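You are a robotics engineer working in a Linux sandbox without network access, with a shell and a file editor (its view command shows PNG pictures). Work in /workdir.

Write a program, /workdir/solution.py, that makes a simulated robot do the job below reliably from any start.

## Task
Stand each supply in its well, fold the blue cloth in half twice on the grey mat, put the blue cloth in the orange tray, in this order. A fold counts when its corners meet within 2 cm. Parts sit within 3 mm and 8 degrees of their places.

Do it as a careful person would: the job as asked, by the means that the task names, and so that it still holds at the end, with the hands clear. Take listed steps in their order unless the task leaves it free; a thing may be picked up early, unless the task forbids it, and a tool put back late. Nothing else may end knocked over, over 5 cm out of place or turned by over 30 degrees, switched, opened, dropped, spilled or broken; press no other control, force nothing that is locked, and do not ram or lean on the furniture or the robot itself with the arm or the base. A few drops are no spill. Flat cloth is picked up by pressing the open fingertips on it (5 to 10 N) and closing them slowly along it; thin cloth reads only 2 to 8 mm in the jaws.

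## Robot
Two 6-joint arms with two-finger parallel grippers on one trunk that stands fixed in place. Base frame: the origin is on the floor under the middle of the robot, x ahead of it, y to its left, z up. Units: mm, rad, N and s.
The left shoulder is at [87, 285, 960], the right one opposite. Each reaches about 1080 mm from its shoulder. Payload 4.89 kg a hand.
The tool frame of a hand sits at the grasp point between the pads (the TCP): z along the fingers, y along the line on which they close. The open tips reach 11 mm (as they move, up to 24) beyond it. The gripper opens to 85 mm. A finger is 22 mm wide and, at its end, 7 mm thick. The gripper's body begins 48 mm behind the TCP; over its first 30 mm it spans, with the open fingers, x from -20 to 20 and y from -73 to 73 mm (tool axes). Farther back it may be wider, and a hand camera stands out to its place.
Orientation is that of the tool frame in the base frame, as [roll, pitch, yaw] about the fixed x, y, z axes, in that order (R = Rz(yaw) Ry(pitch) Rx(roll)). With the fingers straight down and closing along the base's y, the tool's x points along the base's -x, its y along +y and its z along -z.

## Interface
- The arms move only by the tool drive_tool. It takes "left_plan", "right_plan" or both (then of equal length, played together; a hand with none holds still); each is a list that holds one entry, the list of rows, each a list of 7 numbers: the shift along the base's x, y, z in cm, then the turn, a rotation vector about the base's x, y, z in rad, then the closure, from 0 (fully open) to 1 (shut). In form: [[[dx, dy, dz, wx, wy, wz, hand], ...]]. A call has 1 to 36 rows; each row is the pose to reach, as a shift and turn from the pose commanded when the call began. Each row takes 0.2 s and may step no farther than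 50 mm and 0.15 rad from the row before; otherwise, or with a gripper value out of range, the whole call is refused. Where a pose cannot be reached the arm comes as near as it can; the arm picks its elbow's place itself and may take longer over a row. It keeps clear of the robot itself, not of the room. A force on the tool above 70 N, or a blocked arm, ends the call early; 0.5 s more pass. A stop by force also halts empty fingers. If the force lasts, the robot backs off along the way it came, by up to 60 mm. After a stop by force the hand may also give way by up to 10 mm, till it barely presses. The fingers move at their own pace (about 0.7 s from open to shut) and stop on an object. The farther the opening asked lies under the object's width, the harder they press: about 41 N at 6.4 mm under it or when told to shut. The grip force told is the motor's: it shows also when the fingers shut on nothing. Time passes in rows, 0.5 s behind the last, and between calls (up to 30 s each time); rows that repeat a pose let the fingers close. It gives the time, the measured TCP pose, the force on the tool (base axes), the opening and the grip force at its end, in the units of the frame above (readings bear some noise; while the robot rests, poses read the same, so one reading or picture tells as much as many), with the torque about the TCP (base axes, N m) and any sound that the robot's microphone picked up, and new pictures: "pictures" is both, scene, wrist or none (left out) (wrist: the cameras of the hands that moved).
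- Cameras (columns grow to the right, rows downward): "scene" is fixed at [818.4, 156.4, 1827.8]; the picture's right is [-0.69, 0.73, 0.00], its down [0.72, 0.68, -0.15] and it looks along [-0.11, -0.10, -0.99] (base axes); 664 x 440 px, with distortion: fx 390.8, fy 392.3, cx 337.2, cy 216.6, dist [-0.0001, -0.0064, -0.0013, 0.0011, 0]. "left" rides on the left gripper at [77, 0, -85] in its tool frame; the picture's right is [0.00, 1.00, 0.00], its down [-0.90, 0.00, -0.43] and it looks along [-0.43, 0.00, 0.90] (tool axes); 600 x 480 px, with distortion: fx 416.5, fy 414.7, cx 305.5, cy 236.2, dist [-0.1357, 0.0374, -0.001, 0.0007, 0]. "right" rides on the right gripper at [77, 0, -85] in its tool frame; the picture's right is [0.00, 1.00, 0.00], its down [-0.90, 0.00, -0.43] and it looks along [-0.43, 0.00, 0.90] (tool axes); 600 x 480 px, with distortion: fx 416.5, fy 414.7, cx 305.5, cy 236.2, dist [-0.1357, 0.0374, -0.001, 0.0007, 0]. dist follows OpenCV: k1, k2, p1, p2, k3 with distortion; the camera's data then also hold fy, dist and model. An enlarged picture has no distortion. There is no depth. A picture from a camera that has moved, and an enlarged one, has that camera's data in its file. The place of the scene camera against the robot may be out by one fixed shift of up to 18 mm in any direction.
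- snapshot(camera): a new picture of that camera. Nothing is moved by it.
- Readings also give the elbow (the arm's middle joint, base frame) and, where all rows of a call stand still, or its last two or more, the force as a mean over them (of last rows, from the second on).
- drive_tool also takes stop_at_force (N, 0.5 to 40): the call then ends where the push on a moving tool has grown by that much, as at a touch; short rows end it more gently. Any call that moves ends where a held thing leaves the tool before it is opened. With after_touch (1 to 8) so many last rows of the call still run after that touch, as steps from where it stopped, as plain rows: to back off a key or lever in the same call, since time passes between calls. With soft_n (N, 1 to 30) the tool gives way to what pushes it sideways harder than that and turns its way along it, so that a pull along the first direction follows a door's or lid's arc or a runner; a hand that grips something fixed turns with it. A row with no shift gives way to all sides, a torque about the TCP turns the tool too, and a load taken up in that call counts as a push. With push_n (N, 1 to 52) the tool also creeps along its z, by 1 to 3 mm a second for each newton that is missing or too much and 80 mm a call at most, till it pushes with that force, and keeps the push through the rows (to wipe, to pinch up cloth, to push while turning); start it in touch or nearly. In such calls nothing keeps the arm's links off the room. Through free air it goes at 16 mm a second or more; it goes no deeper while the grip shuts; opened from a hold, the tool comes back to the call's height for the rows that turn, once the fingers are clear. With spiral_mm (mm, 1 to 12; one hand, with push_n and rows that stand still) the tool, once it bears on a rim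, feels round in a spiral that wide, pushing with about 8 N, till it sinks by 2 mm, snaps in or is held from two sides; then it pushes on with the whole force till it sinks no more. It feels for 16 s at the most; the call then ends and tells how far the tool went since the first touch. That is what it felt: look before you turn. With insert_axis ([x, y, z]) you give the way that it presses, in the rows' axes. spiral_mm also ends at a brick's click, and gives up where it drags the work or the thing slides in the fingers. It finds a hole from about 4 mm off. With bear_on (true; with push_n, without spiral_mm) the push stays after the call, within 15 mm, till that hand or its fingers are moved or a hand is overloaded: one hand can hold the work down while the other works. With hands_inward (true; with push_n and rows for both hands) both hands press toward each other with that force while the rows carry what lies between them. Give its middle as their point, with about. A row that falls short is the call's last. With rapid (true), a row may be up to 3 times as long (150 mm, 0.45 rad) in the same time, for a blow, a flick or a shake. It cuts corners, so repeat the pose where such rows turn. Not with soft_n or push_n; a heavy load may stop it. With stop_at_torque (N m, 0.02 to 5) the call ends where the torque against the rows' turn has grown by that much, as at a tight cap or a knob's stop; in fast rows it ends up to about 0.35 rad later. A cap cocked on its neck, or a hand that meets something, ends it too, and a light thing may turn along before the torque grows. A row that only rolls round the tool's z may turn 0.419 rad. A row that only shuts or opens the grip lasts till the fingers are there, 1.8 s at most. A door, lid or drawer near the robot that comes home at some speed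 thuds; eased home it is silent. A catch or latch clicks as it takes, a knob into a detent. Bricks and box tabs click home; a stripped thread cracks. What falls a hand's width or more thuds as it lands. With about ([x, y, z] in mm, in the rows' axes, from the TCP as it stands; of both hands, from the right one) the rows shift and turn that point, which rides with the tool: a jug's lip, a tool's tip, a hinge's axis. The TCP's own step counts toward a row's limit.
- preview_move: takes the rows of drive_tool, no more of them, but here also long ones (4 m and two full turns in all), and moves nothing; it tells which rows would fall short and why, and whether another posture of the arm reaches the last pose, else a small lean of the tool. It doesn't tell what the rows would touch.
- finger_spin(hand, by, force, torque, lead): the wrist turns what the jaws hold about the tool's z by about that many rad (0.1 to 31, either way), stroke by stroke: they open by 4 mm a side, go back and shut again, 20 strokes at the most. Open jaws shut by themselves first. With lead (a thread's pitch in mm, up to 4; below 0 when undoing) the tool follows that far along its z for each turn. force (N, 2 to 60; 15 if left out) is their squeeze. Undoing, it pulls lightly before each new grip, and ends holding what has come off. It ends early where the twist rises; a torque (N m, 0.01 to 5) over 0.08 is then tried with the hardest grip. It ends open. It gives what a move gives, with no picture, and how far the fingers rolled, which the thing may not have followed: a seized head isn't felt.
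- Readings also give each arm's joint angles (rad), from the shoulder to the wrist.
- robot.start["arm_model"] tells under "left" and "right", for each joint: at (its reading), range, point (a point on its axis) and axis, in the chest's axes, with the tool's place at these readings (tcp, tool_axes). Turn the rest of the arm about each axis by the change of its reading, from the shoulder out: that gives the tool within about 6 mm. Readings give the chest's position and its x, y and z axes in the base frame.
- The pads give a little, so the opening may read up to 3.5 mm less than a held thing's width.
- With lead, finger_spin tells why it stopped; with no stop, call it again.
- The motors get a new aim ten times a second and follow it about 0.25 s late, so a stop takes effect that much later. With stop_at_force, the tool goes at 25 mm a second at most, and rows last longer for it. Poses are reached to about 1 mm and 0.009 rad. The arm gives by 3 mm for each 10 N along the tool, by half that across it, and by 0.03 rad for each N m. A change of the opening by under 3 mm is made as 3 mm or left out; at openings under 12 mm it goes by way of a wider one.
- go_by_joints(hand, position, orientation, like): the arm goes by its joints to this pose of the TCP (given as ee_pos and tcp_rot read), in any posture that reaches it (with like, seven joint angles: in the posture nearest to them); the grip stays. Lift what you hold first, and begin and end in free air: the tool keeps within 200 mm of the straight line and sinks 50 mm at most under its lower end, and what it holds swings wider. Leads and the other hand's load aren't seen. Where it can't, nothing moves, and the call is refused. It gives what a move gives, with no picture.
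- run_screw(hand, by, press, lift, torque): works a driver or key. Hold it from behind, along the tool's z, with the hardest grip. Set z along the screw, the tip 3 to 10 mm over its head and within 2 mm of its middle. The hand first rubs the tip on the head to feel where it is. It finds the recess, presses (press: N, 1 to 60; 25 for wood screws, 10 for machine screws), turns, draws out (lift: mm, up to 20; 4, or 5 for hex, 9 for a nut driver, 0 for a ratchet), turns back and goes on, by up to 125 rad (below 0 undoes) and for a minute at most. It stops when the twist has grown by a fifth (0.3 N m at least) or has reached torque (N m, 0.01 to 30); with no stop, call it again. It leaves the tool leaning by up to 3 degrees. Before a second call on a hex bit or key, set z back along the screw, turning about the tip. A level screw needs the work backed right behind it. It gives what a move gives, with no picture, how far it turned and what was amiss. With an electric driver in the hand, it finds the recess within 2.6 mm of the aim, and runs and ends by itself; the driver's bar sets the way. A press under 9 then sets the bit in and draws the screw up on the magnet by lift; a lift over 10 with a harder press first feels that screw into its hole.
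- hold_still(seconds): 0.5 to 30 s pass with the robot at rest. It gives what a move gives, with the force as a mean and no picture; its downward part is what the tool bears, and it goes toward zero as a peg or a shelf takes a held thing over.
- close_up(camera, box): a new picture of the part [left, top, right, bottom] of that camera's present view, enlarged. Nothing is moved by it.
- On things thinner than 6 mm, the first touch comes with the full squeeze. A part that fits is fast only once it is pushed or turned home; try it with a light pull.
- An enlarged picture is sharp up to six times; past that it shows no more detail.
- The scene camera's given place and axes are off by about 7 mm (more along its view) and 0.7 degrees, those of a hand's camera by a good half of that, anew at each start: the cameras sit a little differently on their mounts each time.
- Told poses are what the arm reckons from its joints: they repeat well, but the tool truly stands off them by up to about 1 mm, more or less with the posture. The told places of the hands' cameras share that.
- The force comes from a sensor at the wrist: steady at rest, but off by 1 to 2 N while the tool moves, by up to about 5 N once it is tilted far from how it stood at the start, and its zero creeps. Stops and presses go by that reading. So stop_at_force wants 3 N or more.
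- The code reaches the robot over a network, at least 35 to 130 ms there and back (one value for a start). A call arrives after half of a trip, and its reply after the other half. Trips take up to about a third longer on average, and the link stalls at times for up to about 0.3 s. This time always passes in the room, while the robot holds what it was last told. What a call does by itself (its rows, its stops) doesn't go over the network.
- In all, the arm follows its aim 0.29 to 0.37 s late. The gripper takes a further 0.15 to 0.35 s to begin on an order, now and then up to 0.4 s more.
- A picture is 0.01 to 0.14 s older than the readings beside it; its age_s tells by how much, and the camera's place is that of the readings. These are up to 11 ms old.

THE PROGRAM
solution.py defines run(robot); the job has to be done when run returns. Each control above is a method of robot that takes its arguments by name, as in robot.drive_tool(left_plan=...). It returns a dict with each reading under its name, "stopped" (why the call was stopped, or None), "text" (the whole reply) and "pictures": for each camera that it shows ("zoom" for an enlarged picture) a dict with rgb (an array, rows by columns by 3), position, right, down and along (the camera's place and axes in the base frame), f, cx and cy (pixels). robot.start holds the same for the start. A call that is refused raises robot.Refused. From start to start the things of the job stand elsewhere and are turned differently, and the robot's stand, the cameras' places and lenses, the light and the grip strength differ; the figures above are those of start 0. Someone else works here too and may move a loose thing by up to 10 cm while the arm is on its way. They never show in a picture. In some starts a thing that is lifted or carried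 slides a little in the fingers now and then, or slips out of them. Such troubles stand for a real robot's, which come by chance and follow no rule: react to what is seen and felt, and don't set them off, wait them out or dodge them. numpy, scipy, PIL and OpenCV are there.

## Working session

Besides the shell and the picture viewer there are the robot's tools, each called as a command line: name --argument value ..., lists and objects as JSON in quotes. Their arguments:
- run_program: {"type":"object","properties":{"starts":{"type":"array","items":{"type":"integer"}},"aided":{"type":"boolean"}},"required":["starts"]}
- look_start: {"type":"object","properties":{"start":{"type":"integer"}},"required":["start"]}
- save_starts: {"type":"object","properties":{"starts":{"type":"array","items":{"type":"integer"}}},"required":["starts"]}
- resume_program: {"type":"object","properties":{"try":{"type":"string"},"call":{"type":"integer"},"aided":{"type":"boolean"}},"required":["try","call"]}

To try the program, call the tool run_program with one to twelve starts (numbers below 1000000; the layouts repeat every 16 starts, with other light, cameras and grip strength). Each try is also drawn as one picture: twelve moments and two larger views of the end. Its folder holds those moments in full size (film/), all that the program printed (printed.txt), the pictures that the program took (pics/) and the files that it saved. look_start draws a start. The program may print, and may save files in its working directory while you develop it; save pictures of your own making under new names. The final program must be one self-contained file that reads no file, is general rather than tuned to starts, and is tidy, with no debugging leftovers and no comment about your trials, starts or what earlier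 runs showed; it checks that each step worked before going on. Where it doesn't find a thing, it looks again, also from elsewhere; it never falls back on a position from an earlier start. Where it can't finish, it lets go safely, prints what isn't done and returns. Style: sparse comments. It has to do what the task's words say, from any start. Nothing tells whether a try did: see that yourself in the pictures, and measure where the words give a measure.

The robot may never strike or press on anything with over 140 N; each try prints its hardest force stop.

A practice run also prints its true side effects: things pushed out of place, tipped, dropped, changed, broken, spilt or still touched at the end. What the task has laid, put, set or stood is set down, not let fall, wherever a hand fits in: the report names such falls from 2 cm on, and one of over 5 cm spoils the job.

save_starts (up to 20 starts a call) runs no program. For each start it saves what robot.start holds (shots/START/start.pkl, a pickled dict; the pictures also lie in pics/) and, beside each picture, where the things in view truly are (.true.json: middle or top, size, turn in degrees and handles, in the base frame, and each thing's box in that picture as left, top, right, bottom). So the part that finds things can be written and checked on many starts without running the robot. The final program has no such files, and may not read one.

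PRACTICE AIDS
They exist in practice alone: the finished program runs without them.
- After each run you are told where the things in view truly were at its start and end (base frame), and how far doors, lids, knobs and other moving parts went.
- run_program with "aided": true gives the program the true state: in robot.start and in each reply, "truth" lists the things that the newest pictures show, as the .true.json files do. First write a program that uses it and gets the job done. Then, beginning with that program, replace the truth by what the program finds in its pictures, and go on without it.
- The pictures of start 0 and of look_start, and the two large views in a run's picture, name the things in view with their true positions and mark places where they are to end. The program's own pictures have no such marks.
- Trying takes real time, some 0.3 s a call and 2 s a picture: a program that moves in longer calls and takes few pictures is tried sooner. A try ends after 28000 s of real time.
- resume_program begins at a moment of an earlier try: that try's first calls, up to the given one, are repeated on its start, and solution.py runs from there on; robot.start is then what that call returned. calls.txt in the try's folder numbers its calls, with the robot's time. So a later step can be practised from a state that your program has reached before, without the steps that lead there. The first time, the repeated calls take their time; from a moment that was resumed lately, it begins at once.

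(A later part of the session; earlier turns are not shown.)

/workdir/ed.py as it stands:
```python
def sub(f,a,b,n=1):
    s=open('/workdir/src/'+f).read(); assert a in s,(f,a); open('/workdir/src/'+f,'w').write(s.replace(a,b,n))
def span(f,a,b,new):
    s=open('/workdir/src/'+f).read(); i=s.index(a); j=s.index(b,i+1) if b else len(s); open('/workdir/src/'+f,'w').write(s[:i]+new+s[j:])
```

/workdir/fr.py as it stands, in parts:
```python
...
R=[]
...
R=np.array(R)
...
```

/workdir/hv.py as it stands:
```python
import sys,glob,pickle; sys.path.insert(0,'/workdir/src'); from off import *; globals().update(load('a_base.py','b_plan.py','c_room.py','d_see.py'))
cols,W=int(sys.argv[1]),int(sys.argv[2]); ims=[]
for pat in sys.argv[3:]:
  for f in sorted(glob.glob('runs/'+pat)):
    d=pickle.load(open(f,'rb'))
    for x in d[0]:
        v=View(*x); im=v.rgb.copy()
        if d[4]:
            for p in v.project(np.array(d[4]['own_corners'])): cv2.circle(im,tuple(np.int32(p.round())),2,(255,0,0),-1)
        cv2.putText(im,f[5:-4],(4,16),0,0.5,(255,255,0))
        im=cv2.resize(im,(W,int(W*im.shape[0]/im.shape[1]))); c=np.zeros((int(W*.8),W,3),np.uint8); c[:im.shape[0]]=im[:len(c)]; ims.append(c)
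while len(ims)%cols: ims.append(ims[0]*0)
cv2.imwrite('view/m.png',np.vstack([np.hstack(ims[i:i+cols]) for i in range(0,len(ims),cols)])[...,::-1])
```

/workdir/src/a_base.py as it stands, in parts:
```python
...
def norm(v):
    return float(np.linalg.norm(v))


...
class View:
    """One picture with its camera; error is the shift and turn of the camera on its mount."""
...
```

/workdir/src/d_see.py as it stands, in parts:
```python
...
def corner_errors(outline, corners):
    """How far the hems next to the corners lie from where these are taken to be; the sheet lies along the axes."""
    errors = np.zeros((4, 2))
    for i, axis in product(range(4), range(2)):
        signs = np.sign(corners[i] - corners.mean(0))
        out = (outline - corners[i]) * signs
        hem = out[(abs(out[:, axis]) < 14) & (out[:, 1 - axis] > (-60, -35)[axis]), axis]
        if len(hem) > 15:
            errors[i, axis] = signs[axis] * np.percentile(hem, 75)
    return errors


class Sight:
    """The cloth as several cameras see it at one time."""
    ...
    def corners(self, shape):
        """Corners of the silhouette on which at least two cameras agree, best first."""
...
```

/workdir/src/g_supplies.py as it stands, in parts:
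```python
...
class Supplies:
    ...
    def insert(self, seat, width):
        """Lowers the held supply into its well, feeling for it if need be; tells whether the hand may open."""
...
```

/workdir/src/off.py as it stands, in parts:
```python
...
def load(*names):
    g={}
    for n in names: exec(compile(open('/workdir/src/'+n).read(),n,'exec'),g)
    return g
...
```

View /workdir/view/m.png

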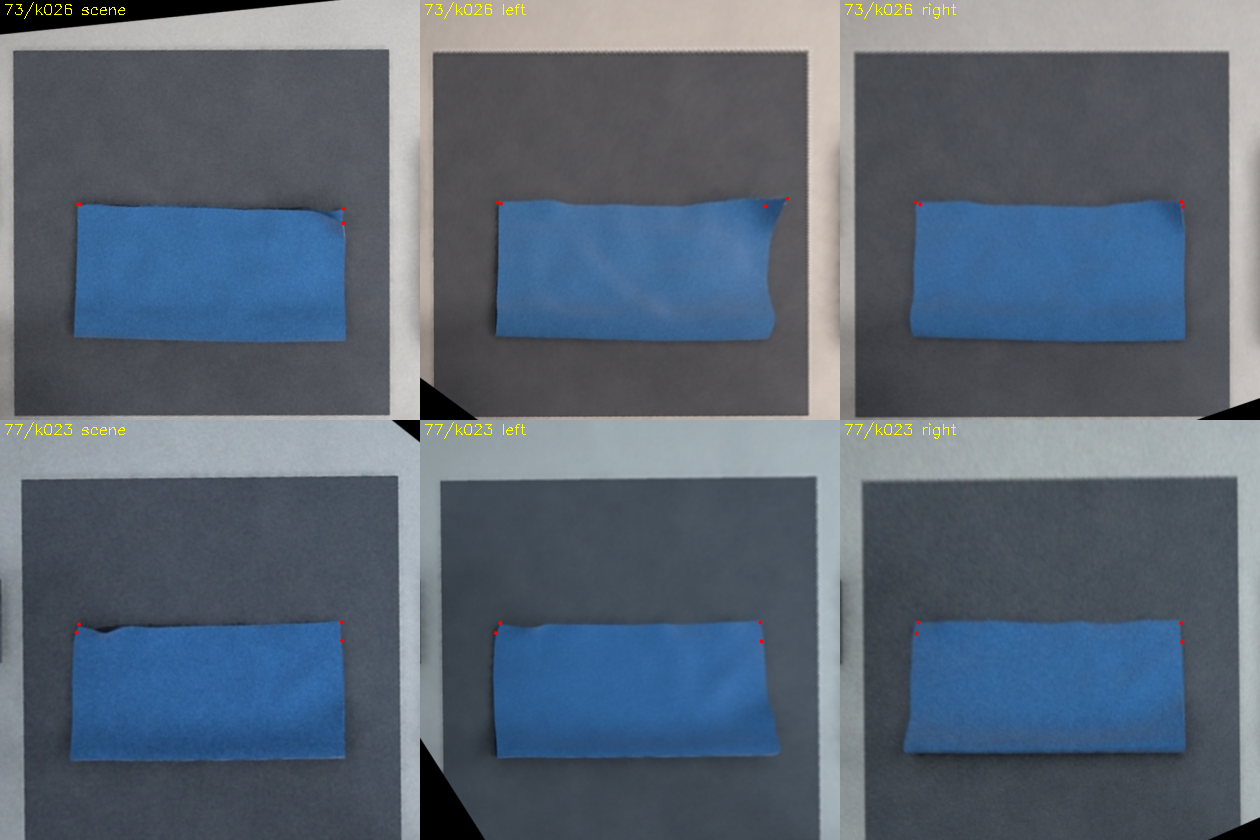

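```bash
cd /workdir && cat >> fr.py <<'EOF'
if '-c' in sys.argv:
  for f in (1,2):
    r=R[(R[:,2]==f)&(R[:,1]%16!=4)]
    for lo,hi in ((-9,4),(4,8),(8,10),(10,12),(12,14),(14,16),(16,25)):
        q=r[(r[:,6]>=lo)&(r[:,6]<hi)]; print(f,'bite',lo,hi,np.sort(q[:,7]).round().astype(int))
    for lo,hi in ((-9,-2),(-2,1),(1,9)):
        q=r[(r[:,4]>=lo)&(r[:,4]<hi)]; print(f,'lean',lo,hi,np.sort(q[:,7]).round().astype(int))
EOF
python3 fr.py 041 042 043 044 045 046 047 048 -c | tail -20; grep "overhang\|CORR\|flat pinch\|laid\|at edge" runs/048_start77/log.txt | head -6 | sed 's/  */ /g' | cut -c1-260; python3 hv.py 3 600 '048_start77/k02[12]*'  '048_start73/k02[45]*'
```

```text
1 bite 4 8 [ 0  3  4  5  7  8  8  9 10 11 11]
1 bite 8 10 [ 2  3  4  5  5  5  5  6  6  6  6  7  7  7  7  8  8  8 19]
1 bite 10 12 [0 2 2 3 3 3 3 4 4 4 5 5 5 6 7 7 7]
1 bite 12 14 [-9 -2 -1  0  0  0  1  2  2  2  2  3  3  3  3  3  3  4  4  5  5  5  5  5  6  6  6  7 13 14 15]
1 bite 14 16 [ 0  1  1  2  2  3  3  5  5 10 16 17]
1 bite 16 25 [-2 -1  0  0  0  1  2  7  7  9  9  9 11 11 12]
1 lean -9 -2 [-1  0  0  0  2  2  2  3  4  5  5  5  5  6  6  6  7  8  9 10 12 13 15 17]
1 lean -2 1 [-9 -2 -2 -1  0  0  0  0  0  0  1  1  1  1  2  2  2  2  2  2  2  3  3  3  3  3  3  3  3  3  3  3  3  4  4  4  4  4  4  5  5  5  5  5  5  5  5  5  6  6  6  6  6  7  7  7  7  7  7  7  7  8  8  8  8  8
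  9  9  9 10 10 10 10 10 11 11 12 12 13 14 16 17 19 20]
1 lean 1 9 [ 3  3  5  5  5  6  7  7 11 11]
2 bite -9 4 [-32   8  11  14  15]
2 bite 4 8 [ 4  7  7  9  9  9  9  9 10 11 11 13 13 14 14 14 17 17]
2 bite 8 10 [ 4  8  8  9  9  9 10 10 10 11 11 11 14 15 15 16 17]
2 bite 10 12 [ 5  6  6  7 10 10 11 12]
2 bite 12 14 [ 2 11 12]
2 bite 14 16 [16]
2 bite 16 25 [13 14]
2 lean -9 -2 [-32   4   4   6   7   8  10  10  11  11  13  14  15]
2 lean -2 1 [ 2  5  6  7  7  8  8  9  9  9  9  9  9  9  9 10 10 10 10 11 11 11 11 11 12 12 13 13 14 14 14 14 14 15 15 16 16 17 17 17]
2 lean 1 9 [11]
[751] seen overhang [12.882 10.863]
[751] overhang [14.259 15.357] [ 584. 120. 586. -127. 838. -125. 831. 131.]
[759|332.4] at edge: L(610.3 100.2 745.0;-1.53 1.42 0.06) F(1.0 -1.2 1.4) w75.3 R(615.3 -105.4 745.6;-1.40 1.23 0.30) F(0.1 6.3 -2.9) w74.9 ('834 129 743|834 -125 743|582 -127 737|583 106 734', 0.98, 751.0)
[802|346.8] flat pinch: L(596.7 100.3 744.8;-1.53 1.42 0.06) F(1.1 -0.8 1.7) w2.3 R(596.8 -106.7 745.4;-1.40 1.24 0.30) F(0.9 6.1 -2.8) w2.0 ('834 129 743|834 -125 743|582 -127 749|582 105 747', 0.99, 749.0)
[805] CORR [ 0.6 -1.1 -1.9 -0.7 0.3 -1.3 2.3 -0.4] [ 2.9 0. -1.6 0. ]
[839|352.9] laid: L(819.5 109.8 760.4;-1.53 -0.02 0.00) F(-0.7 -1.9 0.0) w2.0 R(820.5 -105.0 762.6;-1.57 -0.03 0.22) F(-0.3 1.4 0.3) w1.6 ('842 129 743|834 -125 743|821 -125 779|820 116 775', 0.49, 779.0)
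```

View /workdir/view/m.png

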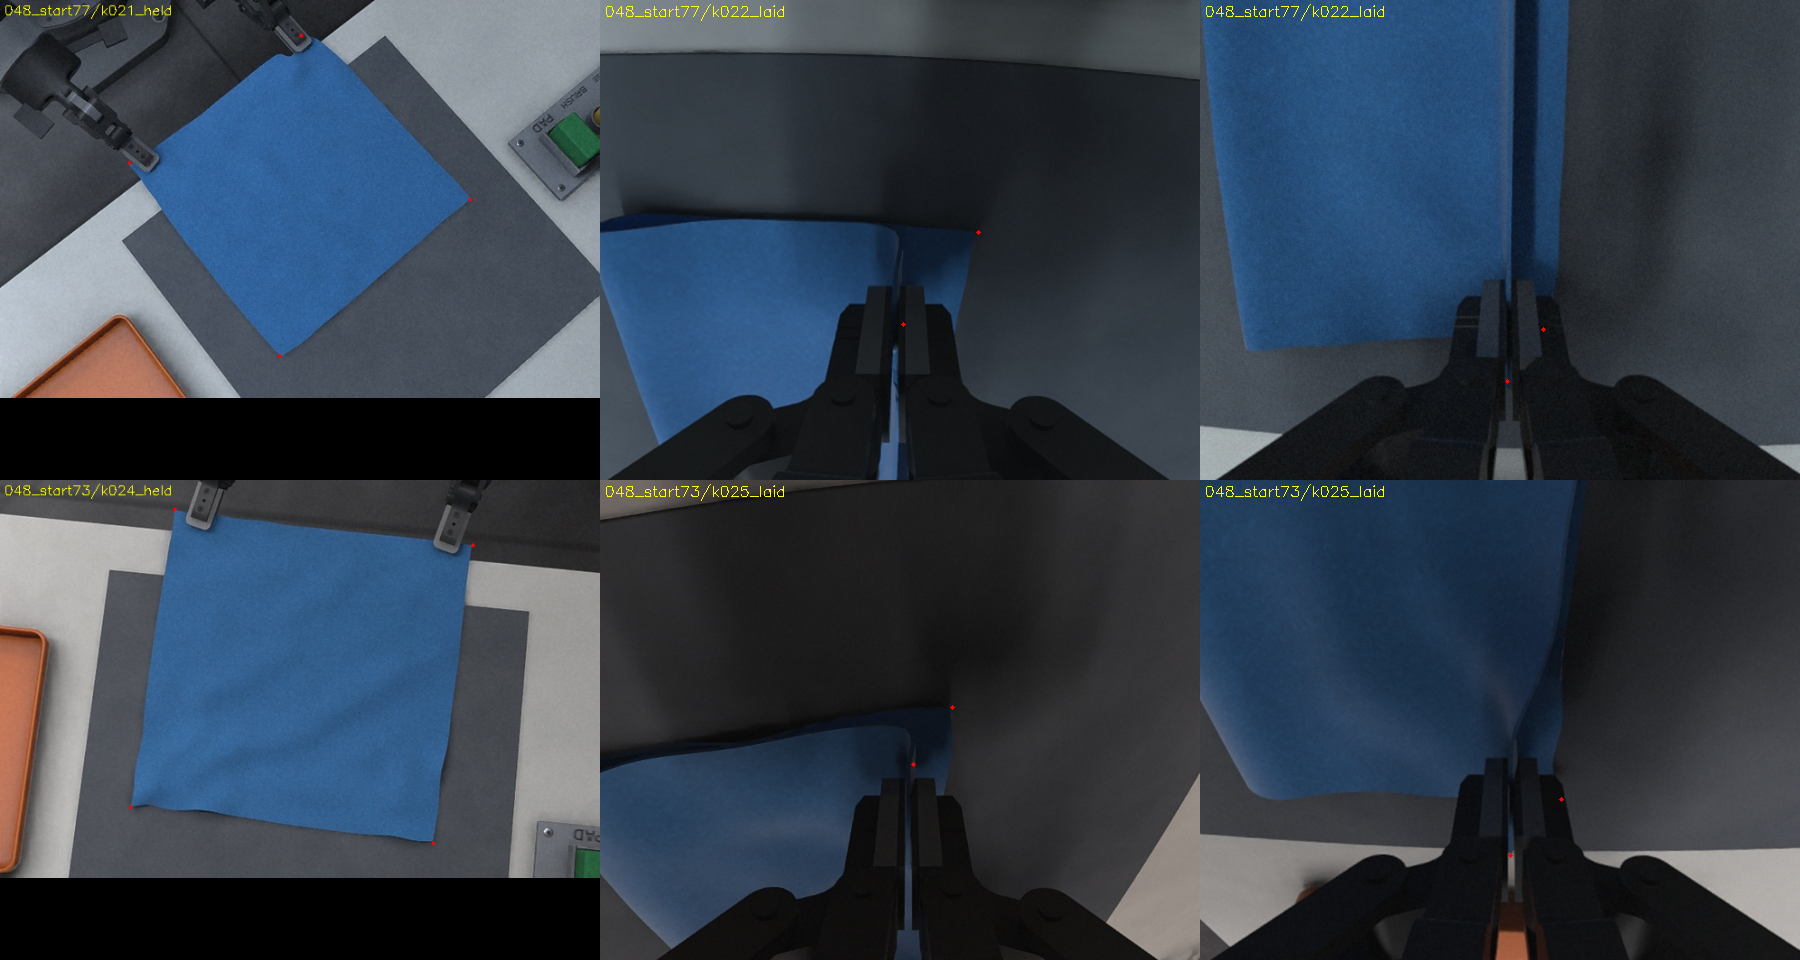

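```bash
cd /workdir && grep "REL\|pat:" runs/048_start73/log.txt | head -8 | sed 's/  */ /g' | cut -c1-200; grep -h "REL P1" runs/04[568]*/log.txt | cut -d' ' -f4- | python3 -c "
import sys
print(sorted(max(int(c.split()[2]) for c in l.split('|')) for l in sys.stdin))"; cat > ce.py <<'EOF'
import sys,glob,pickle; sys.path.insert(0,'/workdir/src'); from off import *; globals().update(load('a_base.py','b_plan.py','c_room.py','d_see.py'))
np.set_printoptions(precision=1,suppress=True,linewidth=200)
D=[]
for n in sys.argv[1:]:
  for f in sorted(glob.glob(f'runs/{n}_*/k*held*')):
    vs,white,near,z,t,(corners,axes,poses)=pickle.load(open(f,'rb'))
    fo=int(norm(corners[0]-corners[1])<190)
    o=Sight([View(*vs[0])],white,near,z+2*fo).outlines[0]@axes.T; c=corners@axes.T; T=np.array(t['own_corners'])[:,:2]@axes.T
    D.append((f,fo,o,c,T))
def ev(fn,show=False):
    for fo in (0,1):
        E=[];E0=[]
        for f,k,o,c,T in D:
            if k!=fo: continue
            e=fn(o,c); w=cdist(T,c).argmin(1)
            for n_,f_ in ((0,3),(1,2)):
                if (w==n_).any() and (w==f_).any():
                    tr=(T[w==f_].mean(0)-c[f_])+(T[w==n_].mean(0)-c[n_])*[1,-1]; E0.append(tr); E.append(e[f_]+e[n_]*[1,-1]-tr)
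        E=np.array(E);E0=np.array(E0); print('F',fo+1,'open',-E0.mean(0),E0.std(0),'closed',E.mean(0),E.std(0))
        if show: print(E.T.round().astype(int))
ev(corner_errors,True)
for win,pc in (((-60,-35),60),((-45,-25),75),((-45,-25),85),((-80,-45),75),((-40,-20),90)):
    def fn(outline,corners):
        errors = np.zeros((4, 2))
        for i, axis in product(range(4), range(2)):
            signs = np.sign(corners[i] - corners.mean(0)); out = (outline - corners[i]) * signs
            hem = out[(abs(out[:, axis]) < 14) & (out[:, 1 - axis] > win[axis]), axis]
            if len(hem) > 15: errors[i, axis] = signs[axis] * np.percentile(hem, pc)
        return errors
    print(win,pc); ev(fn)
EOF
python3 ce.py 047 048
```

```text
[1143] REL edge -126 132 -2|127 121 2|123 -129 5|-124 -124 -16 1.0 gaps 253 248 256 250 361 351
[1232] REL F1 6 126 3|6 123 1|1 -127 3|-13 -123 28 0.52 gaps 4 29 251 250 253 248
[1245|501.2] pat: R(882.6 -175.2 744.3;-1.12 -0.00 -0.00) F(-1.5 -0.2 8.8) w11.9 ('892 68 746|892 65 744|888 -186 743|886 -187 743', 0.52, 753.0)
[1261|511.7] pat: L(885.9 55.8 744.7;1.10 -0.00 0.00) F(-0.8 -1.2 8.5) w12.5 ('892 68 743|892 65 743|888 -186 745|879 -183 765', 0.52, 765.0)
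[1266] REL P1 5 127 3|5 124 1|-0 -127 2|-9 -124 22 0.52 gaps 4 22 252 251 254 249
[1305] REL edge 128 -2 3|125 -2 1|-126 -3 -4|-126 7 17 0.49 gaps 4 23 255 251 254 252
[1415] REL F2 3 -0 2|0 -0 0|-5 -2 10|1 2 3 0.26 gaps 4 10 3 11 11 4
[1425|589.4] pat: R(882.7 -52.2 746.1;-0.79 0.00 0.00) F(-1.4 -0.9 7.8) w11.9 ('891 -58 743|888 -58 742|884 -60 745|889 -56 745', 0.26, 765.0)
[1, 2, 2, 3, 3, 4, 4, 4, 4, 4, 4, 6, 6, 7, 7, 8, 8, 8, 8, 9, 9, 10, 10, 11, 11, 11, 11, 11, 11, 11, 11, 12, 14, 22]
F 1 open [-0.1 -0.1] [4.9 3.9] closed [ 0.2 -0.3] [4.4 3. ]
[[  3   3  13  -2  -7   3   3   7  -2   1  -1   3  -5   0   3   6  -4  -3  -1   2  -3  -3  -5   0   0  -5]
 [ -2   0  -3   1   0   1   4  -1   4   0  -1   0  -2  -2 -12   0   0  -1   3   3   2  -1  -1   0   1  -1]]
F 2 open [2.6 1.5] [3.4 4.4] closed [-0.9  0.8] [2.3 3.6]
[[-2  0  2  1  0 -1  1 -5  1  0 -2 -5 -2]
 [ 5 -1 -3  0  0  4  0  9 -3  4 -1  2 -4]]
(-60, -35) 60
F 1 open [-0.1 -0.1] [4.9 3.9] closed [ 0.9 -0.3] [4.2 3. ]
F 2 open [2.6 1.5] [3.4 4.4] closed [0.6 1. ] [1.9 3.8]
(-45, -25) 75
F 1 open [-0.1 -0.1] [4.9 3.9] closed [ 0.8 -0.3] [3.9 2.7]
F 2 open [2.6 1.5] [3.4 4.4] closed [0.3 0.7] [1.6 3.4]
(-45, -25) 85
F 1 open [-0.1 -0.1] [4.9 3.9] closed [ 0.2 -0.3] [4.2 2.7]
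F 2 open [2.6 1.5] [3.4 4.4] closed [-0.8  0.6] [2.  3.4]
(-80, -45) 75
F 1 open [-0.1 -0.1] [4.9 3.9] closed [ 0.1 -0.3] [4.6 3.4]
F 2 open [2.6 1.5] [3.4 4.4] closed [-1.2  1.1] [2.3 3.8]
(-40, -20) 90
F 1 open [-0.1 -0.1] [4.9 3.9] closed [ 0.1 -0.3] [4.  2.6]
F 2 open [2.6 1.5] [3.4 4.4] closed [-0.8  0.5] [1.9 3.3]
```

```bash
cd /workdir && python3 - <<'EOF'
from ed import *
sub('d_see.py','(-60, -35)[axis]','(-45, -25)[axis]')
EOF
python3 - <<'EOF'
import sys; sys.argv=['','048']
exec(open('/workdir/ce.py').read().split('def ev')[0])
ims=[]
for f,k,o,c,T in D:
    if k: continue
    e=corner_errors(o,c); w=cdist(c,T).argmin(1); d=pickle.load(open(f,'rb')); Z=np.array(d[4]['own_corners'])[w,2]-743
    print(f[14:-9],((c+e)-T[w])[:,0],Z)
EOF
```

```text
148/k027 [ 4.4  0.1 -1.4  7.2] [4. 9. 4. 0.]
148/k057 [-3.1  2.7 -0.4 -2.5] [ 2. 12.  4.  1.]
72/k031 [0.3 1.1 4.2 2.4] [2. 5. 4. 0.]
73/k024 [-0.5  1.6 -0.8 -0.2] [2. 3. 5. 2.]
74/k022 [ 1.1 -1.2  4.6 -2.7] [4. 7. 0. 0.]
76/k022 [-2.7 -0.1  0.9 -0.9] [2. 7. 6. 4.]
77/k021 [ 9.3  2.1  4.2 -0.5] [4. 6. 0. 0.]
78/k027 [-4.  -0.2 -0.9  1.5] [3. 2. 0. 7.]
80/k026 [-0.7  1.4  0.9  0.8] [4. 2. 0. 0.]
85/k031 [-1.8 -0.9 -0.9  0.4] [2. 3. 0. 2.]
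86/k026 [-2.6 -0.7 -0.6 -1.5] [2. 5. 3. 0.]
91/k023 [ 1.4 -1.7 -1.4 -1.7] [4. 7. 4. 0.]
```

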